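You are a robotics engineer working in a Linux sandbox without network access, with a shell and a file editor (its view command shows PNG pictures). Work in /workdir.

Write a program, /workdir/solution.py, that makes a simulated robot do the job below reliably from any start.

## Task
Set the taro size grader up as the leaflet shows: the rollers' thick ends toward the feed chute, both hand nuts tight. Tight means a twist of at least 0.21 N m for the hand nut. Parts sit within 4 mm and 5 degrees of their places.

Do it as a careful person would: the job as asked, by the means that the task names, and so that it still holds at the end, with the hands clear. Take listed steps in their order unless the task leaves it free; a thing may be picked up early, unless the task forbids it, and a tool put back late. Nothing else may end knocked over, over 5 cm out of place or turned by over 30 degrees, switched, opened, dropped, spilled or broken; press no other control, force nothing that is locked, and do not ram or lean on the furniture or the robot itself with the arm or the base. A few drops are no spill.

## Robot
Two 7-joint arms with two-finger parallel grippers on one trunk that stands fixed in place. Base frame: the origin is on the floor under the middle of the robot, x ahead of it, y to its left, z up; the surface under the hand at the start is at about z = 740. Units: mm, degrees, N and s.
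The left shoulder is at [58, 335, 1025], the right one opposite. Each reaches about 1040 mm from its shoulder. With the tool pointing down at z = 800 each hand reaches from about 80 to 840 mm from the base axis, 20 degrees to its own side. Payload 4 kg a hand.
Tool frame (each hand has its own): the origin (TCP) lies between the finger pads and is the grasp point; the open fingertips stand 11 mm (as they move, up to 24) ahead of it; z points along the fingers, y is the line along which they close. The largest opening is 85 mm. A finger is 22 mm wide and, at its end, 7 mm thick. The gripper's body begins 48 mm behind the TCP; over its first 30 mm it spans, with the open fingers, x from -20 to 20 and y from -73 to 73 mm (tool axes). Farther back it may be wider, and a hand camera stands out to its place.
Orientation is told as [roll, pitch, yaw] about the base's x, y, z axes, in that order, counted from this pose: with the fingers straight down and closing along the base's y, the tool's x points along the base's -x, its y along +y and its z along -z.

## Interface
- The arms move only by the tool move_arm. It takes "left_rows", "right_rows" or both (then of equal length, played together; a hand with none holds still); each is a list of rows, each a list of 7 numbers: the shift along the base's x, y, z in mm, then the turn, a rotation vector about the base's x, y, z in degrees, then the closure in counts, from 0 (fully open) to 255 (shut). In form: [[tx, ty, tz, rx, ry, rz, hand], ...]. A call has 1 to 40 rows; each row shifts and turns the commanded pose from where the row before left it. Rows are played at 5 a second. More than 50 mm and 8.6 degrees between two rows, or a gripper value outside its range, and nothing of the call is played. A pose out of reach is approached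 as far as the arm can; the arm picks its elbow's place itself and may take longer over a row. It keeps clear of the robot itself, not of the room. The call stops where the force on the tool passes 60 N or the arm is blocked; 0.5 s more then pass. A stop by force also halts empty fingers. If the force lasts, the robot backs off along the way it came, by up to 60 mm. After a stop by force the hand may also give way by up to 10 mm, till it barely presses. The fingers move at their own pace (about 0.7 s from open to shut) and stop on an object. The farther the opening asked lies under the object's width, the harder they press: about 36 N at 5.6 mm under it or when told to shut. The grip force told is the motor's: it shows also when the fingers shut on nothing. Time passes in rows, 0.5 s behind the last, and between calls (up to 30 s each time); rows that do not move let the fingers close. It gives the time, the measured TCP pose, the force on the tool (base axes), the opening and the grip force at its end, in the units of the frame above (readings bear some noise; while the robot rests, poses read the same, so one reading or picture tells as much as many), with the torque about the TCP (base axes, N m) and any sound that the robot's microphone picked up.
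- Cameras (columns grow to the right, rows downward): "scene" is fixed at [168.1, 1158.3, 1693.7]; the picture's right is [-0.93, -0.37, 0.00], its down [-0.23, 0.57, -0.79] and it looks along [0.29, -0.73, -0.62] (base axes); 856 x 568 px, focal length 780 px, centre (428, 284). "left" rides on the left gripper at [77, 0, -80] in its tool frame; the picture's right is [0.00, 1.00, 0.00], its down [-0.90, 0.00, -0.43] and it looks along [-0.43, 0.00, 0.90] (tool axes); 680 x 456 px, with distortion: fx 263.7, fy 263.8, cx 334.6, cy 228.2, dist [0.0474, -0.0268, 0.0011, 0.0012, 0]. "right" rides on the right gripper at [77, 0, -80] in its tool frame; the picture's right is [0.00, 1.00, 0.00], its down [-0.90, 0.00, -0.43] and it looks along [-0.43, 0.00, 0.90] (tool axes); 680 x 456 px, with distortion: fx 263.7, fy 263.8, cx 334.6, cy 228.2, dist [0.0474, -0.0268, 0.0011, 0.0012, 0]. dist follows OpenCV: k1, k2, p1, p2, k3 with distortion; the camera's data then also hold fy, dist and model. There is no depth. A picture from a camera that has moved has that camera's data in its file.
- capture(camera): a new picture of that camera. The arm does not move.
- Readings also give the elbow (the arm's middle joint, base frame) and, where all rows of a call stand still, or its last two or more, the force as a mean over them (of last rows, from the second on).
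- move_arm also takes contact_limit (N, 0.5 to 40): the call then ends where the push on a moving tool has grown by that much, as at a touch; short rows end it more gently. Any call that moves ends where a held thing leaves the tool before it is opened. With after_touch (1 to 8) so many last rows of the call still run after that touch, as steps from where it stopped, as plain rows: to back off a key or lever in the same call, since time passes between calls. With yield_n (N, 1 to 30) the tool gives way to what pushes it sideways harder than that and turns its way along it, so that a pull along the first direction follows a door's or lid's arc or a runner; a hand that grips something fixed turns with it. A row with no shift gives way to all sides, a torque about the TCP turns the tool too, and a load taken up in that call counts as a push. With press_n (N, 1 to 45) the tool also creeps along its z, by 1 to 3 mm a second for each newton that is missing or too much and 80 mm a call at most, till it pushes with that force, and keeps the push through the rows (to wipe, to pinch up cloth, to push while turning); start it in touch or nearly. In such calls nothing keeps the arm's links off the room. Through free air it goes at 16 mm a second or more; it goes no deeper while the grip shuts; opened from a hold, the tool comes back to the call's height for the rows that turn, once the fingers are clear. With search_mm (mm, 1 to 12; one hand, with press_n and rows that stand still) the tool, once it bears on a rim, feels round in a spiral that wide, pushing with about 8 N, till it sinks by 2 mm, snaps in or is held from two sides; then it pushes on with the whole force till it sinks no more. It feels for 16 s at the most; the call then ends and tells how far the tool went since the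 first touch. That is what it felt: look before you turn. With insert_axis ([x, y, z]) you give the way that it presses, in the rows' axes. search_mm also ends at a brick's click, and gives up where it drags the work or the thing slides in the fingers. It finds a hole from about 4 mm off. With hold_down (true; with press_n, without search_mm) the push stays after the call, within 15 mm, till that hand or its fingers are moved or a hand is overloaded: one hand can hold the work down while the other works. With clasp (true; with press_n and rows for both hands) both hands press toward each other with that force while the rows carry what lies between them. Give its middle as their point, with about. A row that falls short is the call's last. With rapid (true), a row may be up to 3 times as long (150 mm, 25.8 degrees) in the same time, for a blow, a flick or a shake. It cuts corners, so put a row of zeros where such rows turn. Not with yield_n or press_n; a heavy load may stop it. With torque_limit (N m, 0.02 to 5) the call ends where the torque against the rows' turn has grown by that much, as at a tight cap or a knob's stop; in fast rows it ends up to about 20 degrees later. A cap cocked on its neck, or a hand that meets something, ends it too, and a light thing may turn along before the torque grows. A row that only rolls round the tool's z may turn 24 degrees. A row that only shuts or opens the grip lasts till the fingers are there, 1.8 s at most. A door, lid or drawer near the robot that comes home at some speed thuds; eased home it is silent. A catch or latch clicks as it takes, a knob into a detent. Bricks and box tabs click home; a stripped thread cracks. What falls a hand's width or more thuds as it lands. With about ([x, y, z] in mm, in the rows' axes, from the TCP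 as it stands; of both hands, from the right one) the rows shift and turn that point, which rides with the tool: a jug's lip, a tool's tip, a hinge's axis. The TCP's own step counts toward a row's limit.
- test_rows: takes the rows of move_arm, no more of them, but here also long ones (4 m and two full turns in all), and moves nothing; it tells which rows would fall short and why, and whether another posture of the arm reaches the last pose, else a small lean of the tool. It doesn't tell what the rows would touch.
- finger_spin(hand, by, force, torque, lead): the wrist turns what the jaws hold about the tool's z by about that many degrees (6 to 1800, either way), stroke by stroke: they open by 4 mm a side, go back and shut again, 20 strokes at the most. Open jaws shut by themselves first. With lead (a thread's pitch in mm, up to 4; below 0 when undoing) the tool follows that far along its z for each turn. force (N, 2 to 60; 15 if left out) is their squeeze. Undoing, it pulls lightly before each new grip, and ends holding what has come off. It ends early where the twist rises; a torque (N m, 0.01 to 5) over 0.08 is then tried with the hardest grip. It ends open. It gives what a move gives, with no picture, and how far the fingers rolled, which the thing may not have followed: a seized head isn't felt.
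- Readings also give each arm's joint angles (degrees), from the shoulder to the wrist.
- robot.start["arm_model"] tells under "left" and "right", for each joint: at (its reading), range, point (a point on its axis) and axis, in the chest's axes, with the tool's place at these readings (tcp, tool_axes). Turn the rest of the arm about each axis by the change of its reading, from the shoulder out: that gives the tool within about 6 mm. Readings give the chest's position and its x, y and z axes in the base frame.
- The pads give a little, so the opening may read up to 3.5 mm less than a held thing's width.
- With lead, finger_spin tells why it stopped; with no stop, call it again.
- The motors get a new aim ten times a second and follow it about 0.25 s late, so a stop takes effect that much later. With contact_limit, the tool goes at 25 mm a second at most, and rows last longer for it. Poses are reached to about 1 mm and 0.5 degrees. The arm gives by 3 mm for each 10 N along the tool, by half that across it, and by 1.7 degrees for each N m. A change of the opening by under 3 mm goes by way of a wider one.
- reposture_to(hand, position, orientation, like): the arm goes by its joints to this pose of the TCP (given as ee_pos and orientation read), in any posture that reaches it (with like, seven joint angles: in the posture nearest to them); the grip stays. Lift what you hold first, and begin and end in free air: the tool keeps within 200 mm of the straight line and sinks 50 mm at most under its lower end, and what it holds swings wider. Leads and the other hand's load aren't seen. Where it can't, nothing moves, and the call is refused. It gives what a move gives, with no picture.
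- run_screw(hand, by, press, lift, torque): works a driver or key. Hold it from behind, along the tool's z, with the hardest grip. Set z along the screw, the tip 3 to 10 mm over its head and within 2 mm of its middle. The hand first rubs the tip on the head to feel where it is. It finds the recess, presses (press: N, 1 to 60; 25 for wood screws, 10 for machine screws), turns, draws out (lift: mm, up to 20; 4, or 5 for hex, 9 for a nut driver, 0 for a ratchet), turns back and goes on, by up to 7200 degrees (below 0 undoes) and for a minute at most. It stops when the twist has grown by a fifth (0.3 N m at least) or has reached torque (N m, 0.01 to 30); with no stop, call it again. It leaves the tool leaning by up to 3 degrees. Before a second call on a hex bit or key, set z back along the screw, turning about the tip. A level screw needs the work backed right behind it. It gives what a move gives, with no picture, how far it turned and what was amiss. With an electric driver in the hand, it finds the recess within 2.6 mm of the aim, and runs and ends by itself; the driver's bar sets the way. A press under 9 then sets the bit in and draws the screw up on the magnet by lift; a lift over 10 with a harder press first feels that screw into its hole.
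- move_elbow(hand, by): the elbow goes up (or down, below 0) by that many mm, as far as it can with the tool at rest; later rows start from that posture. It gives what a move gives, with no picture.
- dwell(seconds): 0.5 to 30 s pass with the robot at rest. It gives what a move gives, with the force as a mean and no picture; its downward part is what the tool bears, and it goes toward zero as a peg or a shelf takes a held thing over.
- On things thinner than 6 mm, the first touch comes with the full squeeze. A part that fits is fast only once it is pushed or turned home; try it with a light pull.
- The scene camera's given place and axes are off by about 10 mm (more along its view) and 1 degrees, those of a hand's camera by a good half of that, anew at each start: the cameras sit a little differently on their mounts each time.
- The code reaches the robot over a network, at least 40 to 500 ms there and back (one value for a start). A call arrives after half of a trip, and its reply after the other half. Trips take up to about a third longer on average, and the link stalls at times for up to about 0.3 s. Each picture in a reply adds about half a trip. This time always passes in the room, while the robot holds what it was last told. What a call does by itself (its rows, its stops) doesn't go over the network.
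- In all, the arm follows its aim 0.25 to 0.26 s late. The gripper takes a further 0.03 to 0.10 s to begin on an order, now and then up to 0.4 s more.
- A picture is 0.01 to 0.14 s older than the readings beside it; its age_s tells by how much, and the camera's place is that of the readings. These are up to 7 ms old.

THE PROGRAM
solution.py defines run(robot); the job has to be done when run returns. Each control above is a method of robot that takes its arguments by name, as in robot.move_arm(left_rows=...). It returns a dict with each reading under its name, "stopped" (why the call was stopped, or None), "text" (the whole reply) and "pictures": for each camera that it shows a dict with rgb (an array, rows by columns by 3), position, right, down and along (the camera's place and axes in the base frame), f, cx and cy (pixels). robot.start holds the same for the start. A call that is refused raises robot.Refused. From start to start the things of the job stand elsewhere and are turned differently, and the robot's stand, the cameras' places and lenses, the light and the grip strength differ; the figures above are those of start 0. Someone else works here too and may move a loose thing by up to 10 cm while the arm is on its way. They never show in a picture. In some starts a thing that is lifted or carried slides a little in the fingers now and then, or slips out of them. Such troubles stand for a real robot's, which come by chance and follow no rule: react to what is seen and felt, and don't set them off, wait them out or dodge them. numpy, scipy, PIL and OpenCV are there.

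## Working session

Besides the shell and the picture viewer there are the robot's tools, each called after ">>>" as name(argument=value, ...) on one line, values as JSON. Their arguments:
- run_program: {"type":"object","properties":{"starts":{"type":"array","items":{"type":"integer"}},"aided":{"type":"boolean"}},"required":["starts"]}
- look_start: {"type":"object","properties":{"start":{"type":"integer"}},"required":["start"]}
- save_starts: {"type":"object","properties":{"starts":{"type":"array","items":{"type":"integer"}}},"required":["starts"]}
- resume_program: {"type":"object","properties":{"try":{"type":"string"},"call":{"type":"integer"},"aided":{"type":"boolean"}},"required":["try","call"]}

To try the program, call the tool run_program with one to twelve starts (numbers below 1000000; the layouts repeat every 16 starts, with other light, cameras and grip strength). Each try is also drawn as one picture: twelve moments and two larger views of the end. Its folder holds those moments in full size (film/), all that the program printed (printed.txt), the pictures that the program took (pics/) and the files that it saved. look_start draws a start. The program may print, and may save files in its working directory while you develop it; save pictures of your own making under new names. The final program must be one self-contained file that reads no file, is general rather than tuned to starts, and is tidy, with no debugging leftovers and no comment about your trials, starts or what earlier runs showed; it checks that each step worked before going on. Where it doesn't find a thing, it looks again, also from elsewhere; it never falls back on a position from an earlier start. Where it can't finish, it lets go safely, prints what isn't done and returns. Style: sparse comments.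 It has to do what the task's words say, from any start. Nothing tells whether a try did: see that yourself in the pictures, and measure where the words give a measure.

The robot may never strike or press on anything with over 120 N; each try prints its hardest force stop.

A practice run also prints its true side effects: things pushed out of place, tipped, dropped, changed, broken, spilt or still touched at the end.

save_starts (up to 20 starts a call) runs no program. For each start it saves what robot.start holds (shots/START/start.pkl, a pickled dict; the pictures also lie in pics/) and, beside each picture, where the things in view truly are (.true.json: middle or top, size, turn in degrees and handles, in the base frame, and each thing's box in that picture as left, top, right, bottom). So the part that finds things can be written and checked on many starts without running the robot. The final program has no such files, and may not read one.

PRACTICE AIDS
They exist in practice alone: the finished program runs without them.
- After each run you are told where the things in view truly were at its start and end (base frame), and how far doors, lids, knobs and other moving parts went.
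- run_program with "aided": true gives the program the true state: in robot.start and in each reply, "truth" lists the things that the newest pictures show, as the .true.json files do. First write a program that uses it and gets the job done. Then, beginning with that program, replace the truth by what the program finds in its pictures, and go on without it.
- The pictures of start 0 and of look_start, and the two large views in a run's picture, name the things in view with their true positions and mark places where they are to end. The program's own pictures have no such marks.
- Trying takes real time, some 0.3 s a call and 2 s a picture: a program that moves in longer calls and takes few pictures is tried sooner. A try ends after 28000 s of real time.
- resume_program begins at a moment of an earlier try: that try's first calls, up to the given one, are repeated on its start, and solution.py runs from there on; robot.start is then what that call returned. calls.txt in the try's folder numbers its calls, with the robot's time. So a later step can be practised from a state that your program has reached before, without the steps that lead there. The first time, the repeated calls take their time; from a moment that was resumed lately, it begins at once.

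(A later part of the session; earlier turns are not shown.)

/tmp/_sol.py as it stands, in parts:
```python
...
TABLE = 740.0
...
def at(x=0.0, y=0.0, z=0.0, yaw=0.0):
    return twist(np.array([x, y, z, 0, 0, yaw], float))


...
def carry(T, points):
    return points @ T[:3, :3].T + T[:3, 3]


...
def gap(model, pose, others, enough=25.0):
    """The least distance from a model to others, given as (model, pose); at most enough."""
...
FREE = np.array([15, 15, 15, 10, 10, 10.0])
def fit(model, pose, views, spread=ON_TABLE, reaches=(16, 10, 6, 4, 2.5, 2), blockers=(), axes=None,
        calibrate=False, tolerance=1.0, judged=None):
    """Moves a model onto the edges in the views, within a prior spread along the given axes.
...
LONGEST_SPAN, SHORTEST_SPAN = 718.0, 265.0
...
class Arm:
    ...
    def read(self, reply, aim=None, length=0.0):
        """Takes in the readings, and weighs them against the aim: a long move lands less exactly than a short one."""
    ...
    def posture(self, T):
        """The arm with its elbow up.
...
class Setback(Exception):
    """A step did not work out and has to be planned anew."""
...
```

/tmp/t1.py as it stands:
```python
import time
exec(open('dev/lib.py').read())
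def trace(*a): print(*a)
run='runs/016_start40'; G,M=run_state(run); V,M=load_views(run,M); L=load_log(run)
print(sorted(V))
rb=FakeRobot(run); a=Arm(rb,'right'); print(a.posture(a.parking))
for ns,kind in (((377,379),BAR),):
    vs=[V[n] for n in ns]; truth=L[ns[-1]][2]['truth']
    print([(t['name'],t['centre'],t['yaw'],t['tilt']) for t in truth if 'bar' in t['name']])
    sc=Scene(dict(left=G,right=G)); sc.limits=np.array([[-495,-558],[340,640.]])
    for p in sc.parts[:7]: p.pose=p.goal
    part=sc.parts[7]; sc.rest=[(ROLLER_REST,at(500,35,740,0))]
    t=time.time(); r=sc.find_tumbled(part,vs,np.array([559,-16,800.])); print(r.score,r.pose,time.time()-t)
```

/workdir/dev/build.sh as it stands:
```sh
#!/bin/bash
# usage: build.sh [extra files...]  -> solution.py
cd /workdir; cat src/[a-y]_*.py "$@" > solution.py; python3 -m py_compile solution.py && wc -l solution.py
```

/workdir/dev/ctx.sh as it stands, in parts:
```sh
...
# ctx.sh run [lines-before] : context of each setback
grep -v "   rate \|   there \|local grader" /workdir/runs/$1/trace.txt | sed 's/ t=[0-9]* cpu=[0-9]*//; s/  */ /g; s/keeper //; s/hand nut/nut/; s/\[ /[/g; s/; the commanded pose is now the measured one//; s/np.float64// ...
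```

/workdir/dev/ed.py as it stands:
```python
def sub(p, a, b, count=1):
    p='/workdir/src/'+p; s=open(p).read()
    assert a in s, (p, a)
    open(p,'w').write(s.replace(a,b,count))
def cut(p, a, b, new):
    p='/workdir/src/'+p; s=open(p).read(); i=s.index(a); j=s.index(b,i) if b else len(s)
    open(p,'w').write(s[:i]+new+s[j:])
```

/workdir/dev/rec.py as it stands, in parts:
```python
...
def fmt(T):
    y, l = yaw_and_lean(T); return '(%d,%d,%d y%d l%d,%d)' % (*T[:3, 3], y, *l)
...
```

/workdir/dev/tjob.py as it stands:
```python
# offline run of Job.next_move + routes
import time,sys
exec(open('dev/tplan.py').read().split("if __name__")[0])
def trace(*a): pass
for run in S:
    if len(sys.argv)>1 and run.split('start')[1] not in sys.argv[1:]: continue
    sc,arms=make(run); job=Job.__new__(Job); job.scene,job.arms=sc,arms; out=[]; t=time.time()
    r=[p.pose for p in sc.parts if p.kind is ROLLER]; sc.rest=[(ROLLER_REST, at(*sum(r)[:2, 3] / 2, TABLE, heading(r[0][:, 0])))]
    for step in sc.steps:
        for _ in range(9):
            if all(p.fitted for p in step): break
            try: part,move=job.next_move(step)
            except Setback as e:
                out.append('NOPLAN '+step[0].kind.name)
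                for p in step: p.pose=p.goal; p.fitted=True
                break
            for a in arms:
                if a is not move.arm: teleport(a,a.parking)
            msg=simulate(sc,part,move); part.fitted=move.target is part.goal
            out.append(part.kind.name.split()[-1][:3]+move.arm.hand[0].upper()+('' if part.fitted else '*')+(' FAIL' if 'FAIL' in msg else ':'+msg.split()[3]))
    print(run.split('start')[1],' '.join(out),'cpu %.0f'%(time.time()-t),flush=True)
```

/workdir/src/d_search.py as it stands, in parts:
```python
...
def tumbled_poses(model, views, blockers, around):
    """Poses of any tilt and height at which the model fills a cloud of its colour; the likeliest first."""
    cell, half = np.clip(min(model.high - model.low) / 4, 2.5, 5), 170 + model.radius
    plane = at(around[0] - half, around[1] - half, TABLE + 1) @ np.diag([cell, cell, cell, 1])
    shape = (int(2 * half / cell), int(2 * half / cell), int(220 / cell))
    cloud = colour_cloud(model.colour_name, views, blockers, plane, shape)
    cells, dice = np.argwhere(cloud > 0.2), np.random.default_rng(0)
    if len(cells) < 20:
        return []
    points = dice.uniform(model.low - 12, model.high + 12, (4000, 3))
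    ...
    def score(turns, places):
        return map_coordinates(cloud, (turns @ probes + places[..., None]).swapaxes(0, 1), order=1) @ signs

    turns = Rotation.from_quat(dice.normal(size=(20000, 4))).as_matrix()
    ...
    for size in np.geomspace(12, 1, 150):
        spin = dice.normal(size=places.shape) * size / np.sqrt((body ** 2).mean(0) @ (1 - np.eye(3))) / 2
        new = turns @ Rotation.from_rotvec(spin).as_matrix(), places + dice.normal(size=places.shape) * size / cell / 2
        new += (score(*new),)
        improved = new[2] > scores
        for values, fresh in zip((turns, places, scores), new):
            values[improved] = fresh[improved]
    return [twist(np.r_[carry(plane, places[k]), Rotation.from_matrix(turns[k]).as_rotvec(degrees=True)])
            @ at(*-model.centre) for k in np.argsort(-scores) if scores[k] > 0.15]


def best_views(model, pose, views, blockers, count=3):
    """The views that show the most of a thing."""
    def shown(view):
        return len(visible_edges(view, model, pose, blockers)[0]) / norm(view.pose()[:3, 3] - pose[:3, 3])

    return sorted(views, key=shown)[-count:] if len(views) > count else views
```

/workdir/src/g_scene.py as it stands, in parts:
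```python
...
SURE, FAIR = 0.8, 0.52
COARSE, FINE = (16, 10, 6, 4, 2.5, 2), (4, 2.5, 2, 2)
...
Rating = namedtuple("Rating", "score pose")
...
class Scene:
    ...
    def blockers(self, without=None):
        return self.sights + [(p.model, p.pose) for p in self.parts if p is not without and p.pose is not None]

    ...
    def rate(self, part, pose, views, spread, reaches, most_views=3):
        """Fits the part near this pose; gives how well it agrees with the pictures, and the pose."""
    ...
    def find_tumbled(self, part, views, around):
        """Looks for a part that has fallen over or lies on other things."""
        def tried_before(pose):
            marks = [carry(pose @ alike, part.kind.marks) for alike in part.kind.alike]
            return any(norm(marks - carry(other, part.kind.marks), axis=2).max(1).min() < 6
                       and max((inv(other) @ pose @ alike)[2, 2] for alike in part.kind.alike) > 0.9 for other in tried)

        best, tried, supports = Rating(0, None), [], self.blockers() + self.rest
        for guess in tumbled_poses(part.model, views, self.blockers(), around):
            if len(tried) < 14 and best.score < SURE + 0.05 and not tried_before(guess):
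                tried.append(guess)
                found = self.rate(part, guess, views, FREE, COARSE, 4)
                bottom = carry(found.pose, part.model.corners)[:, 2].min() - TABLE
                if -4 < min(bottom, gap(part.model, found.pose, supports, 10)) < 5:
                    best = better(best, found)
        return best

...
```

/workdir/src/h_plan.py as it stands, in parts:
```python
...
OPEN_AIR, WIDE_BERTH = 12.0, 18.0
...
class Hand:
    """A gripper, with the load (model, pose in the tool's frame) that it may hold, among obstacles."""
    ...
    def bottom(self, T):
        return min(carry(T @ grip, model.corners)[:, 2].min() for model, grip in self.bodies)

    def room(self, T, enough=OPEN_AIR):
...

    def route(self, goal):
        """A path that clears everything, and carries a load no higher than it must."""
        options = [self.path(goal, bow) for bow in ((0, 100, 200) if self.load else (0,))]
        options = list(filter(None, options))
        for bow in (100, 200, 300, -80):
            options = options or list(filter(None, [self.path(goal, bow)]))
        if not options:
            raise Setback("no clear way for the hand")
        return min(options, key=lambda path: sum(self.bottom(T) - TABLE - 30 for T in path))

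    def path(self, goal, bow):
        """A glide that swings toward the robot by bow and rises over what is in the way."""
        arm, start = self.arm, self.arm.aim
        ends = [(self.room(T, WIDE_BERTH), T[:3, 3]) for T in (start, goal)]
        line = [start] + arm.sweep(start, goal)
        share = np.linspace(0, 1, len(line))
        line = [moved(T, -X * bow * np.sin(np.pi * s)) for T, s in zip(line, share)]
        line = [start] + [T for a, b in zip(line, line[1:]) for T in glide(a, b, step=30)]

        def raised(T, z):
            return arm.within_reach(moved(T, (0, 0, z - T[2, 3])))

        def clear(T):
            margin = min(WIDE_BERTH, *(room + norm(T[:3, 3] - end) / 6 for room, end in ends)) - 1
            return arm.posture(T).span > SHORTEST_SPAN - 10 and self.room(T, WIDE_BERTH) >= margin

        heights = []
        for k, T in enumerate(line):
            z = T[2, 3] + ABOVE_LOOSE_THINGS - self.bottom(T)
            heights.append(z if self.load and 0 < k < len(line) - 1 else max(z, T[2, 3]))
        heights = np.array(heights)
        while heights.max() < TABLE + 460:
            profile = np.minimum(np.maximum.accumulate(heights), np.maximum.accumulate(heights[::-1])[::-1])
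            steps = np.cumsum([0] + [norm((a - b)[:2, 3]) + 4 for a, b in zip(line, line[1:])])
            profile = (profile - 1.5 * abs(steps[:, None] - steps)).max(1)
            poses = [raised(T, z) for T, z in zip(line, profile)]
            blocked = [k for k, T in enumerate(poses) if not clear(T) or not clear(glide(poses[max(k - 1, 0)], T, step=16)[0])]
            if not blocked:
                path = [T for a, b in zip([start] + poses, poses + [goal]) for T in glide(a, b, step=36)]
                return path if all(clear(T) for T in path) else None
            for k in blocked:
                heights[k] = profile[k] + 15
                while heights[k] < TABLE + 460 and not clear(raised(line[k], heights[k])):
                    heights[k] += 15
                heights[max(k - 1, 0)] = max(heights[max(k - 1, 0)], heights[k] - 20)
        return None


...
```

```bash
cd /workdir && python3 - <<'EOF'
exec(open('/workdir/dev/ed.py').read())
G='g_scene.py'; D='d_search.py'
sub(D,'''        return map_coordinates(cloud, (turns @ probes + places[..., None]).swapaxes(0, 1), order=1) @ signs
''','''        filled = map_coordinates(cloud, (turns @ probes + places[..., None]).swapaxes(0, 1), order=1) @ signs
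        return filled + 0.25 * ((turns[:, 2] ** 4).sum(1) - 1)
''')
sub(D,'"""Poses of any tilt and height at which the model fills a cloud of its colour; the likeliest first."""','"""Poses of any tilt and height at which the model fills a cloud of its colour; likely and level ones first."""')
sub(D,"if scores[k] > 0.15]","if scores[k] > 0.05]")
sub(G,'''                found = self.rate(part, guess, views, FREE, COARSE, 4)
''','''                rough = fit(model, guess, best_views(model, guess, views, blockers, 4), spread, COARSE[:4], blockers,
                            guess @ at(*model.centre))
                found = self.rate(part, rough.pose, views, FREE, FINE, 4)
''')
sub(G,'''        best, tried, supports = Rating(0, None), [], self.blockers() + self.rest
        for guess in tumbled_poses(part.model, views, self.blockers(), around):
''','''        best, tried, model, blockers = Rating(0, None), [], part.model, self.blockers()
        spread = np.r_[FREE[:3], np.sqrt((model.high - model.low) ** 2 @ (1 - np.eye(3))) / 20]
        for guess in tumbled_poses(model, views, blockers, around):
''')
sub(G,'''                bottom = carry(found.pose, part.model.corners)[:, 2].min() - TABLE
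                if -4 < min(bottom, gap(part.model, found.pose, supports, 10)) < 5:''','''                bottom = carry(found.pose, model.corners)[:, 2].min() - TABLE
                if -4 < min(bottom, gap(model, found.pose, blockers + self.rest, 10)) < 5:''')
EOF
OMP_NUM_THREADS=1 python3 /tmp/t1.py | cut -c1-120 | tail -21
```

```text
[12, 16, 18, 20, 22, 25, 27, 29, 34, 37, 39, 42, 45, 49, 52, 54, 56, 59, 62, 65, 72, 81, 84, 88, 97, 106, 109, 111, 120,
Posture(elbow=array([  73.24, -338.37, 1445.58]), wrist=array([ 350. , -400. , 1309.5]), span=np.float64(411.56440565238
[('keeper bar', [498.0, 44.0, 749.0], 159.0, 7), ('keeper bar', [693.0, 204.0, 870.0], -90.0, 0)]
  rate keeper bar 4 [499.93  43.99 744.96  67.75 -94.52 -77.54] m 0.50 w 0.15 c 0.53 n 535 delta [ 0.96 -3.3   0.05 11.9
  rate keeper bar 4 [490.82  47.48 742.75 -48.59  73.61 -89.76] m 0.50 w 0.15 c 0.53 n 535 delta [ 0.68  4.15  0.14 10.4
  rate keeper bar 4 [497.18  44.51 753.4  -98.83 142.72  -7.43] m 0.96 w 0.88 c 0.79 n 550 delta [-0.54  0.89  0.72  8.6
  rate keeper bar 4 [490.82  47.47 742.76 -48.55  73.57 -89.78] m 0.50 w 0.15 c 0.53 n 535 delta [-0.32  1.47  0.36  7.3
  rate keeper bar 4 [499.92  43.99 744.95 -87.18 -62.48  47.22] m 0.50 w 0.15 c 0.53 n 535 delta [ -0.81   4.76  -0.01 -
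  rate keeper bar 4 [497.18  44.52 753.4  -98.82 142.7   -7.48] m 0.96 w 0.88 c 0.79 n 550 delta [-0.34  0.58  0.39  5.7
  rate keeper bar 4 [497.18  44.51 753.4  -98.83 142.72  -7.42] m 0.96 w 0.88 c 0.79 n 550 delta [-0.61  0.92  0.8   8.9
  rate keeper bar 4 [490.82  47.47 742.75 -48.6   73.64 -89.75] m 0.50 w 0.15 c 0.53 n 535 delta [ 0.62  5.61  0.21 12.4
  rate keeper bar 4 [499.93  43.99 744.96  67.76 -94.53 -77.54] m 0.50 w 0.15 c 0.53 n 535 delta [ 0.84 -3.18  0.1  11.5
  rate keeper bar 4 [499.92  43.97 744.98 -87.22 -62.54  47.16] m 0.50 w 0.15 c 0.53 n 535 delta [ 0.46  6.88  1.93 -8.9
  rate keeper bar 4 [ 498.56   44.43  743.5     7.33   -5.73 -110.39] m 0.96 w 0.88 c 0.79 n 550 delta [-0.41  0.69 -0.7
  rate keeper bar 4 [499.93  43.99 744.96  67.74 -94.51 -77.55] m 0.50 w 0.15 c 0.53 n 535 delta [ 2.42 -4.52  0.12 13.1
  rate keeper bar 4 [490.82  47.46 742.77 -48.54  73.6  -89.76] m 0.50 w 0.15 c 0.53 n 535 delta [ 0.35  7.48 -1.33  9.2
  rate keeper bar 4 [499.92  43.99 744.96  67.75 -94.52 -77.55] m 0.50 w 0.15 c 0.53 n 535 delta [-0.51 -3.27  0.02 12.1
0 None 5.684950590133667
```

```bash
cd /workdir && python3 - <<'EOF'
exec(open('/workdir/dev/ed.py').read())
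G='g_scene.py'
sub(G,'''                bottom = carry(found.pose, model.corners)[:, 2].min() - TABLE
                if -4 < min(bottom, gap(model, found.pose, blockers + self.rest, 10)) < 5:''','''                room = gap(model, found.pose, blockers, carry(found.pose, model.corners)[:, 2].min() - TABLE)
                if room > -4 and gap(model, found.pose, self.rest, room) < 5:''')
sub(G,"best.score < SURE + 0.05 and","best.score < SURE and")
EOF
OMP_NUM_THREADS=1 python3 /tmp/t1.py | cut -c1-120 | tail -4
(OMP_NUM_THREADS=1 python3 dev/tjob.py 2 10 > /tmp/j0.txt 2>&1 & OMP_NUM_THREADS=1 python3 dev/tjob.py 7 17 > /tmp/j1.txt 2>&1; wait); cat /tmp/j0.txt /tmp/j1.txt
```

```text
0.8751701134529961 [[ -0.35  -0.93   0.14 497.18]
 [ -0.94   0.35  -0.01  44.51]
 [ -0.04  -0.13  -0.99 753.4 ]
 [  0.     0.     0.     1.  ]] 2.975379705429077
10 cupR:181 cupR:174 cupR:91 cupR:166 rolR:175 rolR:175 barL:180 barL*:83 barR:180 nutL:180 nutL* FAIL nutR:180 chuL:182 cpu 143
2 cupR:181 cupR:159 cupR:98 cupR FAIL rolL:175 rolL:175 barL:180 barR:190 nutL:180 nutL*:100 nutR:180 chuL:181 cpu 137
17 cupR:180 cupR:175 cupR:90 cupR:174 rolL:175 rolL:175 barL:180 barL:180 nutL*:99 nutL:180 nutL*:174 nutR:180 chuL:184 cpu 144
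7 cupR:181 cupR:175 cupR:100 cupR:165 rolR:175 rolR:175 barL:180 barR:180 nutR:180 nutL*:113 nutL:180 chuL:181 cpu 159
```

```bash
cd /workdir && python3 - <<'EOF'
exec(open('/workdir/dev/ed.py').read())
P='h_plan.py'
cut(P,"    def route(self, goal):","        ends = [",'''    def route(self, goal):
        """A path that clears everything, and carries a load no higher than it must."""
        usual = [(0, 100, 200)] if self.load else [(0,), (100,), (200,)]
        for berth, bows in itertools.product((WIDE_BERTH, OPEN_AIR), usual + [(300, -80)]):
            options = list(filter(None, (self.path(goal, bow, berth) for bow in bows)))
            if options:
                return min(options, key=lambda path: sum(self.bottom(T) - TABLE - 30 for T in path))
        raise Setback("no clear way for the hand")

    def path(self, goal, bow, berth):
        """A glide that swings toward the robot by bow and rises over what is in the way."""
        arm, start = self.arm, self.arm.aim
''')
sub(P,"ends = [(self.room(T, WIDE_BERTH), T[:3, 3])","ends = [(self.room(T, berth), T[:3, 3])")
cut(P,"        def clear(T):","        heights = []",'''        def clear(T, spare=1):
            margin = min(berth, *(room + norm(T[:3, 3] - end) / 6 for room, end in ends)) - spare
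            return arm.posture(T).span > SHORTEST_SPAN - 10 and self.room(T, berth) >= margin

''')
sub(P,"return path if all(clear(T) for T in path) else None","return path if all(clear(T, 4) for T in path) else None")
EOF
cat > /tmp/t2.py <<'EOF'
exec(open('dev/tjob.py').read().split("for run in S")[0])
old=Hand.path
def path(s,goal,bow,berth):
    r=old(s,goal,bow,berth)
    if r is None: print('  nopath',bow,berth,fmt(s.arm.aim),fmt(goal),'%.0f %.0f'%(s.room(s.arm.aim),s.room(goal)))
    return r
Hand.path=path
exec("for run in S"+open('dev/tjob.py').read().split("for run in S")[1])
EOF
(OMP_NUM_THREADS=1 python3 /tmp/t2.py 2 > /tmp/j0.txt 2>&1 & OMP_NUM_THREADS=1 python3 /tmp/t2.py 10 > /tmp/j1.txt 2>&1; wait); cat /tmp/j0.txt /tmp/j1.txt
```

```text
2 cupR:181 cupR:159 cupR:98 cupR:174 rolL:175 rolL:175 barL:180 barR:190 nutL:180 nutL*:100 nutR:180 chuL:181 cpu 122
  nopath 100 18.0 (561,275,837 y-150 l11,-19) (614,-253,933 y-179 l0,-22) 12 12
10 cupR:181 cupR:159 cupR:91 cupR:166 rolR:175 rolR:175 barL:180 barL*:83 barR:180 nutL:180 nutL*:174 nutR:180 chuL:182 cpu 146
```

```bash
cd /workdir && dev/build.sh dev/rec.py dev/drop.py
```

```text
1982 solution.py
```

>>> run_program(starts=[27,29,28,33,18,19], aided=true)

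```text
start 27: the program ran to its end; ended at 2568 s after 873 calls; force stops 0; side effects: none; picture: runs/017_start27/film.png
truly, at the start (base frame, mm): green grade cup middle [802.0, -388.0, 768.0], turned -95.0 degrees; yellow grade cup middle [614.0, -534.0, 768.0], turned 101.0 degrees; orange grade cup middle [555.0, -409.0, 768.0], turned -104.0 degrees; red grade cup middle [390.0, -359.0, 768.0], turned -162.0 degrees; stepped roller middle [470.0, -39.0, 770.0], turned -86.0 degrees; keeper bar middle [475.0, 209.0, 745.0], turned 104.0 degrees; stepped roller middle [542.0, -34.0, 770.0], turned -86.0 degrees; keeper bar middle [628.0, 320.0, 745.0], turned -158.0 degrees; feed chute middle [754.0, 351.0, 766.0], turned -118.0 degrees; hand nut middle [356.0, -9.0, 749.0], turned -33.0 degrees; hand nut middle [457.0, 358.0, 749.0], turned -129.0 degrees; roller rest middle [505.0, -37.0, 756.0], turned -86.0 degrees
truly, at the end (base frame, mm): green grade cup middle [695.0, 52.0, 774.0], turned 91.0 degrees; yellow grade cup middle [696.0, -32.0, 774.0], turned -90.0 degrees; orange grade cup middle [696.0, -117.0, 774.0], turned 90.0 degrees; red grade cup middle [695.0, -205.0, 774.0], turned -90.0 degrees; stepped roller middle [729.0, -76.0, 858.0], turned -90.0 degrees; keeper bar middle [694.0, -253.0, 870.0], turned 90.0 degrees; stepped roller middle [659.0, -76.0, 858.0], turned -90.0 degrees; keeper bar middle [694.0, 104.0, 870.0], turned -90.0 degrees; feed chute middle [694.0, 174.0, 903.0], turned -90.0 degrees; hand nut middle [624.0, -254.0, 884.0], turned 171.0 degrees; hand nut middle [624.0, 104.0, 884.0], turned 173.0 degrees
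setback: let fall
setback: let fall
setback: let fall
setback: no grasp reaches it
setback: let fall
setback: let fall
setback: let fall
setback: let fall
setback: it has slid too far in the fingers
setback: there is nowhere to put it
setback: let fall
setback: let fall
setback: let fall
['red cup is no longer seen in its place']

start 29: the simulator could not run this start; take another

start 28: the program ran to its end; ended at 3163 s after 945 calls; force stops 0; side effects: none; picture: runs/017_start28/film.png
truly, at the start (base frame, mm): green grade cup middle [705.0, -240.0, 768.0], turned -97.0 degrees; yellow grade cup middle [546.0, -418.0, 768.0], turned 23.0 degrees; orange grade cup middle [760.0, -417.0, 768.0], turned -39.0 degrees; red grade cup middle [500.0, -252.0, 768.0], turned -86.0 degrees; stepped roller middle [487.0, 9.0, 770.0], turned -93.0 degrees; keeper bar middle [603.0, 368.0, 745.0], turned 66.0 degrees; stepped roller middle [559.0, 5.0, 770.0], turned -93.0 degrees; keeper bar middle [370.0, 315.0, 745.0], turned 41.0 degrees; feed chute middle [754.0, 409.0, 766.0], turned -80.0 degrees; hand nut middle [527.0, 257.0, 749.0], turned -81.0 degrees; hand nut middle [411.0, -68.0, 749.0], turned 100.0 degrees; roller rest middle [522.0, 7.0, 756.0], turned -93.0 degrees
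truly, at the end (base frame, mm): green grade cup middle [664.0, -270.0, 779.0], turned -74.0 degrees; yellow grade cup middle [695.0, 68.0, 774.0], turned 90.0 degrees; orange grade cup middle [595.0, -384.0, 768.0], turned 61.0 degrees; red grade cup middle [695.0, -38.0, 779.0], turned 88.0 degrees; stepped roller middle [729.0, 23.0, 858.0], turned -90.0 degrees; keeper bar middle [695.0, -154.0, 870.0], turned -90.0 degrees; stepped roller middle [659.0, 24.0, 858.0], turned -90.0 degrees; keeper bar middle [694.0, 205.0, 870.0], turned 90.0 degrees; feed chute middle [694.0, 274.0, 903.0], turned -90.0 degrees; hand nut middle [624.0, 204.0, 884.0], turned -18.0 degrees; hand nut middle [624.0, -154.0, 884.0], turned 29.0 degrees
setback: let fall
setback: stopped in row 10 (right hand): the held thing left the tool
setback: it has left the fingers
setback: let fall
setback: let fall
setback: things are not where they were
setback: let fall
setback: let fall
setback: let fall
setback: let fall
setback: no grasp reaches it
setback: let fall
['red cup is not fitted', 'orange cup is not fitted', 'green cup is not fitted']

start 33: the program ran to its end; ended at 3268 s after 900 calls; force stops 0; side effects: none; picture: runs/017_start33/film.png
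truly, at the start (base frame, mm): green grade cup middle [696.0, -229.0, 768.0], turned -94.0 degrees; yellow grade cup middle [527.0, -379.0, 768.0], turned 2.0 degrees; orange grade cup middle [704.0, -372.0, 768.0], turned -152.0 degrees; red grade cup middle [465.0, -238.0, 768.0], turned 87.0 degrees; stepped roller middle [477.0, 26.0, 770.0], turned -94.0 degrees; keeper bar middle [520.0, 343.0, 745.0], turned 113.0 degrees; stepped roller middle [549.0, 21.0, 770.0], turned -94.0 degrees; keeper bar middle [689.0, 549.0, 745.0], turned -6.0 degrees; feed chute middle [479.0, 475.0, 766.0], turned 24.0 degrees; hand nut middle [773.0, 366.0, 749.0], turned -63.0 degrees; hand nut middle [873.0, 377.0, 749.0], turned -27.0 degrees; roller rest middle [512.0, 24.0, 756.0], turned -94.0 degrees
truly, at the end (base frame, mm): green grade cup middle [612.0, 75.0, 818.0], turned -96.0 degrees; yellow grade cup middle [696.0, 68.0, 774.0], turned 90.0 degrees; orange grade cup middle [694.0, -17.0, 774.0], turned -90.0 degrees; red grade cup middle [694.0, -103.0, 774.0], turned 90.0 degrees; stepped roller middle [730.0, 25.0, 858.0], turned -90.0 degrees; keeper bar middle [694.0, 204.0, 870.0], turned 90.0 degrees; stepped roller middle [547.0, 21.0, 770.0], turned -94.0 degrees; keeper bar middle [694.0, -154.0, 870.0], turned -90.0 degrees; feed chute middle [694.0, 272.0, 903.0], turned -90.0 degrees; hand nut middle [624.0, -154.0, 884.0], turned 61.0 degrees; hand nut middle [624.0, 204.0, 884.0], turned -129.0 degrees
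setback: let fall
setback: let fall
setback: no grasp reaches it
setback: no grasp reaches it
setback: no grasp reaches it
setback: no grasp reaches it
setback: no grasp reaches it
setback: no grasp reaches it
setback: no grasp reaches it
setback: no grasp reaches it
setback: no grasp reaches it
setback: no grasp reaches it
setback: no grasp reaches it
setback: no grasp reaches it
setback: no grasp reaches it
setback: no grasp reaches it
setback: no grasp reaches it
setback: stopped in row 11 (left hand): the force on the tool changed by as much as was asked
setback: let fall
setback: no grasp reaches it
setback: no grasp reaches it
setback: no grasp reaches it
setback: no grasp reaches it
setback: no grasp reaches it
setback: no grasp reaches it
setback: no grasp reaches it
setback: no grasp reaches it
setback: no grasp reaches it
setback: no grasp reaches it
setback: no grasp reaches it
setback: no grasp reaches it
setback: no grasp reaches it
setback: let fall
setback: let fall
setback: let fall
setback: let fall
setback: let fall
['green cup is not fitted', 'roller is not fitted', 'green cup is no longer seen in its place']

start 18: the program ran to its end; ended at 2365 s after 825 calls; force stops 0; side effects: none; picture: runs/017_start18/film.png
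truly, at the start (base frame, mm): green grade cup middle [631.0, -232.0, 768.0], turned -108.0 degrees; yellow grade cup middle [480.0, -384.0, 768.0], turned -5.0 degrees; orange grade cup middle [762.0, -304.0, 768.0], turned 8.0 degrees; red grade cup middle [376.0, -151.0, 768.0], turned -163.0 degrees; stepped roller middle [484.0, 45.0, 770.0], turned -90.0 degrees; keeper bar middle [554.0, 411.0, 745.0], turned -85.0 degrees; stepped roller middle [556.0, 45.0, 770.0], turned -90.0 degrees; keeper bar middle [387.0, 69.0, 745.0], turned -158.0 degrees; feed chute middle [858.0, 389.0, 766.0], turned -139.0 degrees; hand nut middle [568.0, 338.0, 749.0], turned -172.0 degrees; hand nut middle [432.0, 425.0, 749.0], turned 79.0 degrees; roller rest middle [519.0, 45.0, 756.0], turned -90.0 degrees
truly, at the end (base frame, mm): green grade cup middle [694.0, 152.0, 774.0], turned -90.0 degrees; yellow grade cup middle [696.0, 68.0, 774.0], turned -90.0 degrees; orange grade cup middle [862.0, -270.0, 768.0], turned 88.0 degrees; red grade cup middle [693.0, -103.0, 774.0], turned 90.0 degrees; stepped roller middle [659.0, 25.0, 858.0], turned -90.0 degrees; keeper bar middle [695.0, 204.0, 870.0], turned -91.0 degrees; stepped roller middle [729.0, 23.0, 858.0], turned -90.0 degrees; feed chute middle [694.0, 273.0, 903.0], turned -90.0 degrees; hand nut middle [624.0, 204.0, 884.0], turned -102.0 degrees
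setback: let fall
setback: let fall
setback: things are not where they were
setback: no grasp reaches it
setback: no grasp reaches it
setback: no grasp reaches it
setback: no grasp reaches it
setback: no grasp reaches it
setback: no grasp reaches it
setback: no grasp reaches it
setback: no grasp reaches it
setback: no grasp reaches it
setback: no grasp reaches it
setback: no grasp reaches it
setback: no grasp reaches it
setback: no grasp reaches it
setback: no grasp reaches it
setback: let fall
setback: let fall
setback: let fall
setback: let fall
setback: let fall
setback: things are not where they were
setback: let fall
setback: let fall
['orange cup is not fitted']

start 19: the program ran to its end; ended at 2523 s after 843 calls; force stops 0; side effects: none; picture: runs/017_start19/film.png
truly, at the start (base frame, mm): green grade cup middle [625.0, -270.0, 768.0], turned -115.0 degrees; yellow grade cup middle [460.0, -391.0, 768.0], turned -119.0 degrees; orange grade cup middle [768.0, -429.0, 768.0], turned 49.0 degrees; red grade cup middle [419.0, -207.0, 768.0], turned -9.0 degrees; stepped roller middle [477.0, 67.0, 770.0], turned -91.0 degrees; keeper bar middle [513.0, 338.0, 745.0], turned 79.0 degrees; stepped roller middle [549.0, 66.0, 770.0], turned -91.0 degrees; keeper bar middle [565.0, 454.0, 745.0], turned 132.0 degrees; feed chute middle [718.0, 414.0, 766.0], turned -143.0 degrees; hand nut middle [383.0, 173.0, 749.0], turned 172.0 degrees; hand nut middle [876.0, 246.0, 749.0], turned 77.0 degrees; roller rest middle [512.0, 66.0, 756.0], turned -91.0 degrees
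truly, at the end (base frame, mm): green grade cup middle [694.0, 152.0, 774.0], turned -90.0 degrees; yellow grade cup middle [694.0, 68.0, 774.0], turned -90.0 degrees; orange grade cup middle [695.0, -18.0, 774.0], turned 91.0 degrees; red grade cup middle [694.0, -103.0, 774.0], turned -90.0 degrees; stepped roller middle [659.0, 24.0, 858.0], turned -90.0 degrees; keeper bar middle [695.0, 203.0, 870.0], turned 90.0 degrees; stepped roller middle [729.0, 23.0, 858.0], turned -90.0 degrees; keeper bar middle [694.0, -155.0, 870.0], turned 90.0 degrees; feed chute middle [695.0, 272.0, 903.0], turned -90.0 degrees; hand nut middle [624.0, -154.0, 884.0], turned -20.0 degrees; hand nut middle [624.0, 204.0, 884.0], turned 66.0 degrees; roller rest middle [514.0, 67.0, 756.0], turned -92.0 degrees
setback: let fall
setback: let fall
setback: let fall
setback: let fall
setback: let fall
setback: let fall
setback: let fall
setback: let fall
setback: stopped in row 6 (left hand): the force on the tool changed by as much as was asked
setback: stopped in row 1 (right hand): the held thing left the tool
setback: let fall
[]
```

```bash
cd /workdir; for s in 27 28 33 18 19; do echo "== $s"; grep -h "DROP\|  truth\|FOUND\|STEP" runs/017_start$s/trace.txt | sed 's/ t=[0-9]* cpu=[0-9]*//; s/  */ /g; s/keeper //; s/hand nut/nut/; s/\[ /[/g; s/array//g; s/\.0//g' | awk '{k=$0; sub(/^\[[0-9]*\]/,"",k); if (substr(k,1,22)!=last) print; last=substr(k,1,22)}' | cut -c1-125 | grep -v "STEP.*True" | awk '/ truth /{sub(/^\[[0-9]*\] truth/,""); printf "%s\n",$0; next} /DROP/{printf "%s",$0; next} {print}'; done
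```

```text
== 27
[85] DROP orange cup 7 29 (551,-351,866 y121 l0,0) [([531, -394, 768], -80, 0)]
[101] FOUND orange cup (([531.69, -394.14, 768. ]), ([-0., 0., 1.]), True)
[142] DROP yellow cup 9 32 (573,-446,866 y-108 l0,0) [([555, -468, 768], 82, 0)]
[156] FOUND yellow cup (([555.11, -468.11, 768. ]), ([-0., 0., 1.]), True)
[192] DROP green cup 23 26 (618,10,959 y89 l14,0) [([599, -66, 818], 0, 86)]
[264] FOUND green cup (([593.4 , -70.1 , 825.13]), ([-0.75, -0.19, -0.64]), False)
[342] DROP roller 10 13 (687,-17,934 y-89 l0,-12) [([470, -39, 770], -86, 9), ([681, -58, 842], -94, 148), ([505, -37, 756], -86, 0)]
[358] FOUND roller (([6819, -57.61, 841.9 ]), ([-0.96, 0.27, 06]), False)
[374] DROP roller 6 6 (657,-27,919 y-89 l0,-7) [([470, -39, 770], -86, 9), ([676, -58, 842], -92, 162), ([505, -37, 756], -86, 0)]
[389] FOUND roller (([676.99, -57. , 841.54]), ([-0.96, 0.27, -05]), False)
[466] DROP bar 4 28 (542,355,837 y118 l0,0) [([475, 209, 745], 104, 0), ([625, 322, 745], -156, 0)]
[477] FOUND bar (([626.23, 322.33, 745. ]), ([0., 0., 1.]), True)
[520] DROP bar 27 27 (624,-254,931 y-179 l0,0) [([624, -231, 821], -177, 100), ([694, 104, 870], -90, 0)]
[536] FOUND bar (([624.6 , -230.81, 820.78]), ([0.91, -0.39, 0.17]), False)
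[571] FOUND bar (([453.15, -272.71, 745. ]), ([0., -0., 1.]), True)
[624] DROP nut 18 22 (564,136,909 y175 l0,0) [([356, -9, 749], -33, 0), ([559, 177, 749], -88, 180)]
[636] FOUND nut (([560.17, 177.1 , 750.24]), ([0. , 02, -1. ]), False)
[651] DROP nut 3 22 (352,-64,837 y156 l0,0) [([357, -7, 749], -36, 0), ([559, 177, 749], -88, 180)]
[662] FOUND nut (([358.11, -7.17, 749.5 ]), ([0., -0., 1.]), True)
[744] FOUND nut (([593.69, 287.93, 755.23]), ([-1. , -0. , -01]), False)
[827] DROP feed chute 20 23 (607,175,968 y-92 l0,0) [([552, 221, 766], -92, 0)]
[840] FOUND feed chute (([552.84, 221.66, 766. ]), ([0., -0., 1.]), True)
== 28
[59] DROP red cup 15 17 (665,-73,972 y-179 l0,-7) [([695, -38, 779], 88, 173)]
[75] FOUND red cup (([694.65, -37.34, 776.84]), ([-01, -0.11, -0.99]), False)
[121] FOUND green cup (([663.83, -271.13, 777.42]), ([01, -1. , 03]), False)
[446] FOUND orange cup (([596.32, -383.48, 768. ]), ([0., -0., 1.]), True)
[463] STEP red cup False
[475] DROP roller 6 14 (564,64,911 y88 l0,-8) [([487, 9, 770], -93, 9), ([534, 9, 778], -92, 9), ([522, 7, 756], -93, 0)]
[487] FOUND roller (([533.66, 10.1 , 777.82]), ([-0.13, -0. , 0.99]), False)
[500] DROP roller 1 9 (540,57,850 y87 l1,30) [([484, 9, 770], -92, 17), ([532, 8, 778], -97, 99), ([520, 7, 756], -93, 0)]
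[512] FOUND roller (([531.16, 8.9 , 777.45]), ([-0.99, -0. , -0.13]), False)
[589] DROP bar 24 29 (514,226,940 y177 l0,0) [([493, 213, 745], -74, 180), ([370, 315, 745], 41, 0)]
[602] FOUND bar (([491.92, 213.25, 745. ]), ([0., -0., 1.]), True)
[646] DROP bar 23 27 (542,-120,925 y-178 l0,0) [([534, -84, 751], -85, 180), ([694, 205, 870], 90, 0)]
[661] FOUND bar (([533.89, -83.97, 749.82]), ([0. , -01, -1. ]), False)
[703] DROP nut 3 16 (486,248,838 y124 l0,0) [([524, 259, 749], -96, 0), ([411, -68, 749], 100, 0)]
[716] FOUND nut (([523.89, 259.51, 749.5 ]), ([-0., 0., 1.]), True)
[766] DROP nut 3 13 (457,-87,838 y128 l0,0) [([624, 204, 884], -18, 0), ([446, -30, 749], 177, 180)]
[778] FOUND nut (([617.25, -84.44, 746.64]), ([-0.87, -02, 0.49]), False)
[786] FOUND nut (([445.14, -29.8 , 748.53]), ([-0. , -03, -1. ]), False)
[817] FOUND nut (([447.89, -74.6 , 754.64]), ([-1. , 01, -01]), False)
[894] DROP feed chute 3 12 (708,399,932 y-80 l0,0) [([750, 407, 766], -80, 0)]
[906] FOUND feed chute (([749.2 , 407.86, 766. ]), ([0., -0., 1.]), True)
== 33
[86] DROP orange cup 7 20 (663,-220,920 y-130 l0,0) [([686, -338, 768], -114, 0)]
[102] FOUND orange cup (([685.42, -337.67, 768. ]), ([-0., 0., 1.]), True)
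[168] DROP green cup 20 22 (636,124,960 y89 l30,0) [([614, 74, 819], -95, 44)]
[203] FOUND green cup (([6149, 75.27, 819.71]), ([0.69, -09, -0.72]), False)
[327] STEP red cup False
[340] FOUND roller (([547.3, 22.2, 770.5]), ([0., -0., 1.]), True)
[354] DROP roller 2 16 (473,76,841 y-93 l0,-2) [([477, 25, 770], -94, 9), ([547, 21, 770], -94, 11), ([513, 24, 756], -94, 0)]
[365] FOUND roller (([477.61, 26.96, 770.5 ]), ([0., -0., 1.]), True)
[401] FOUND roller (([547.5 , 21.27, 770.5 ]), ([0., -0., 1.]), True)
[412] FOUND roller (([547.29, 228, 768.66]), ([02, 0. , 1. ]), False)
[421] FOUND roller (([547.51, 21.27, 770.5 ]), ([0., -0., 1.]), True)
[432] FOUND roller (([547.47, 21.73, 770.5 ]), ([0., -0., 1.]), True)
[441] FOUND roller (([547.58, 21.23, 770.5 ]), ([0., -0., 1.]), True)
[452] FOUND roller (([547.32, 21.84, 770.5 ]), ([0., -0., 1.]), True)
[461] FOUND roller (([547.58, 21.2 , 770.5 ]), ([0., -0., 1.]), True)
[472] FOUND roller (([547.25, 21.72, 770.5 ]), ([0., -0., 1.]), True)
[482] FOUND roller (([547.54, 221, 7696]), ([-01, -0. , 1. ]), False)
[492] FOUND roller (([547.35, 22.1 , 768.65]), ([01, 0. , 1. ]), False)
[503] FOUND roller (([547.49, 22.19, 768.76]), ([02, -0. , 1. ]), False)
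[514] STEP roller False
[530] DROP bar 15 16 (623,203,944 y-179 l0,0) [([527, 241, 748], 82, 178), ([689, 549, 745], -6, 0)]
[542] FOUND bar (([528.1 , 241.25, 748.18]), ([-03, -03, -1. ]), False)
[583] DROP bar 9 35 (549,346,868 y-112 l18,-6) [([694, 204, 870], 90, 180), ([622, 472, 745], -15, 0)]
[596] FOUND bar (([622.74, 473.37, 745. ]), ([-0., -0., 1.]), True)
[650] DROP nut 9 11 (654,452,839 y126 l-23,-16) [([773, 366, 749], -63, 0), ([731, 491, 749], 50, 180)]
[662] FOUND nut (([731.62, 491.69, 750.41]), ([-01, 01, -1. ]), False)
[689] FOUND nut (([491.55, 2898, 755.26]), ([-1. , -01, 0. ]), False)
[763] DROP nut 7 32 (660,331,943 y-80 l-14,-3) [([723, 350, 749], -44, 0)]
[775] FOUND nut (([724.22, 350.53, 749.5 ]), ([0., -0., 1.]), True)
[849] DROP feed chute 13 18 (612,317,969 y118 l0,0) [([587, 361, 769], -47, 4)]
[861] FOUND feed chute (([588.16, 360.64, 766. ]), ([0., -0., 1.]), True)
== 18
[84] DROP orange cup 11 17 (675,-94,955 y-117 l5,-2) [([862, -270, 768], 88, 180)]
[97] FOUND orange cup (([862.27, -270.25, 766.51]), ([01, -0. , -1. ]), False)
[108] DROP yellow cup 10 30 (360,-189,866 y-151 l2,-4) [([415, -287, 768], 17, 0)]
[122] FOUND yellow cup (([415.17, -287.42, 768. ]), ([-0., -0., 1.]), True)
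[185] FOUND orange cup (([861.77, -269.94, 766.24]), ([01, 01, -1. ]), False)
[332] STEP red cup False
[345] DROP roller 3 15 (528,87,848 y90 l0,-5) [([484, 45, 770], -90, 9), ([555, 44, 770], -90, 9), ([519, 45, 756], -90, 0)]
[358] FOUND roller (([555.95, 44.47, 770.5 ]), ([0., -0., 1.]), True)
[404] DROP roller 6 15 (517,78,841 y90 l0,0) [([438, 33, 756], -88, 58), ([729, 23, 858], -90, 9), ([522, 44, 756], -91, 0)]
[416] FOUND roller (([438.95, 33.26, 756. ]), ([0. , 05, 1. ]), True)
[469] DROP bar 10 18 (474,288,919 y-177 l0,0) [([528, 301, 748], -112, 2), ([387, 68, 745], -159, 0)]
[481] FOUND bar (([528.67, 3017, 748.11]), ([04, 01, -1. ]), False)
[528] DROP bar 5 25 (338,-29,837 y-90 l0,0) [([695, 204, 870], -91, 0), ([375, 58, 745], -164, 0)]
[543] FOUND bar (([375.99, 57.68, 745. ]), ([0., 0., 1.]), True)
[590] DROP nut 19 19 (623,203,933 y-179 l0,0) [([565, 345, 749], -169, 0), ([579, 303, 749], 71, 0)]
[603] FOUND nut (([579.46, 302.93, 749.5 ]), ([-0., 0., 1.]), True)
[654] DROP nut 9 34 (474,224,838 y96 l3,-8) [([624, 204, 884], -102, 0), ([522, 263, 755], 69, 90)]
[665] FOUND nut (([523.14, 262.91, 754.9 ]), ([-1. , 05, -01]), False)
[688] FOUND nut (([454.58, 24.78, 754.51]), ([-1. , -0. , 01]), False)
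[775] DROP feed chute 7 17 (731,377,962 y-130 l16,-14) [([800, 392, 766], -129, 0)]
[788] FOUND feed chute (([800.59, 392.86, 766. ]), ([0., -0., 1.]), True)
== 19
[62] DROP red cup 5 21 (404,-152,865 y-129 l4,-3) [([386, -188, 768], -35, 0)]
[77] FOUND red cup (([386.12, -188.38, 768. ]), ([-0., -0., 1.]), True)
[112] DROP orange cup 4 23 (709,-331,866 y-123 l0,0) [([755, -432, 768], 53, 0)]
[130] FOUND orange cup (([754.47, -433.15, 768. ]), ([-0., 0., 1.]), True)
[229] DROP roller 5 16 (502,92,841 y89 l0,-7) [([477, 59, 774], -91, 56), ([549, 66, 770], -91, 9), ([512, 66, 756], -91, 0)]
[241] FOUND roller (([477.16, 59.33, 773.68]), ([07, -02, -1. ]), False)
[283] DROP roller 11 15 (585,75,932 y89 l0,0) [([594, 27, 756], -88, 154), ([729, 23, 858], -90, 9), ([514, 67, 756], -92, 0)]
[295] FOUND roller (([594.72, 26.39, 756. ]), ([-0. , 05, 1. ]), True)
[368] DROP bar 1 17 (444,351,835 y168 l0,0) [([509, 339, 745], 78, 0), ([565, 454, 745], 132, 0)]
[380] FOUND bar (([509.1 , 337.68, 745. ]), ([-0., 0., 1.]), True)
[427] DROP bar 10 33 (461,314,891 y157 l-10,5) [([695, 203, 870], 90, 0), ([453, 378, 745], -116, 180)]
[439] FOUND bar (([453.95, 377.58, 745. ]), ([0., -0., 1.]), True)
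[496] DROP nut 5 17 (458,180,837 y113 l0,0) [([295, 86, 749], -37, 180), ([876, 246, 749], 77, 0)]
[507] FOUND nut (([296.23, 85.58, 750.52]), ([-02, 01, -1. ]), False)
[539] FOUND nut (([410.9 , 110. , 754.52]), ([-1. , 01, -0. ]), False)
[587] DROP nut 10 19 (548,-25,837 y169 l0,0) [([530, 27, 752], 17, 29), ([876, 246, 749], 77, 0)]
[599] FOUND nut (([529.67, 26.78, 7507]), ([-0.28, 0.34, 0.9 ]), False)
[619] FOUND nut (([876.28, 245.7 , 749.5 ]), ([-0., -0., 1.]), True)
[734] FOUND nut (([472.79, -166.26, 749.5 ]), ([-0., -0., 1.]), True)
[792] DROP feed chute 1 12 (698,450,894 y-142 l0,0) [([720, 418, 766], -141, 0)]
[804] FOUND feed chute (([720.87, 4172, 766. ]), ([0., -0., 1.]), True)
```

```bash
cd /workdir; ls; wc -l src/*.py dev/*.py; cat dev/build.sh; ls runs
```

```text
__pycache__
dev
pics
runs
shots
solution.py
src
start0
tools_list.py
   188 src/a_geometry.py
   111 src/b_models.py
   258 src/c_vision.py
   187 src/d_search.py
   196 src/e_arm.py
   123 src/f_parts.py
   210 src/g_scene.py
   271 src/h_plan.py
   379 src/i_job.py
    49 dev/ba.py
    30 dev/base.py
    29 dev/bheld.py
    29 dev/drop.py
     7 dev/ed.py
    12 dev/elb.py
    15 dev/held.py
     9 dev/j.py
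   113 dev/lib.py
    29 dev/meas.py
    13 dev/mkheld.py
    14 dev/mont.py
    25 dev/panel.py
    13 dev/pmeas.py
    30 dev/rec.py
     5 dev/run1.py
    21 dev/tjob.py
    22 dev/tmeas.py
    37 dev/tplan.py
     7 dev/v.py
    43 dev/x1.py
    25 dev/x2.py
    20 dev/x3.py
  2520 total
#!/bin/bash
# usage: build.sh [extra files...]  -> solution.py
cd /workdir; cat src/[a-y]_*.py "$@" > solution.py; python3 -m py_compile solution.py && wc -l solution.py
003_start14
004_start0
005_start0
006_start0
007_start10
007_start14
007_start15
007_start17
007_start2
007_start3
007_start5
007_start7
008_start0
008_start15
008_start3
008_start7
009_start0
010_start0
010_start2
010_start4
010_start6
010_start8
010_start9
011_start0
011_start2
011_start4
011_start6
011_start8
011_start9
012_start9
013_start9
014_start9
016_start32
016_start35
016_start36
016_start37
016_start39
016_start40
016_start42
016_start46
016_start47
017_start18
017_start19
017_start27
017_start28
017_start33
```

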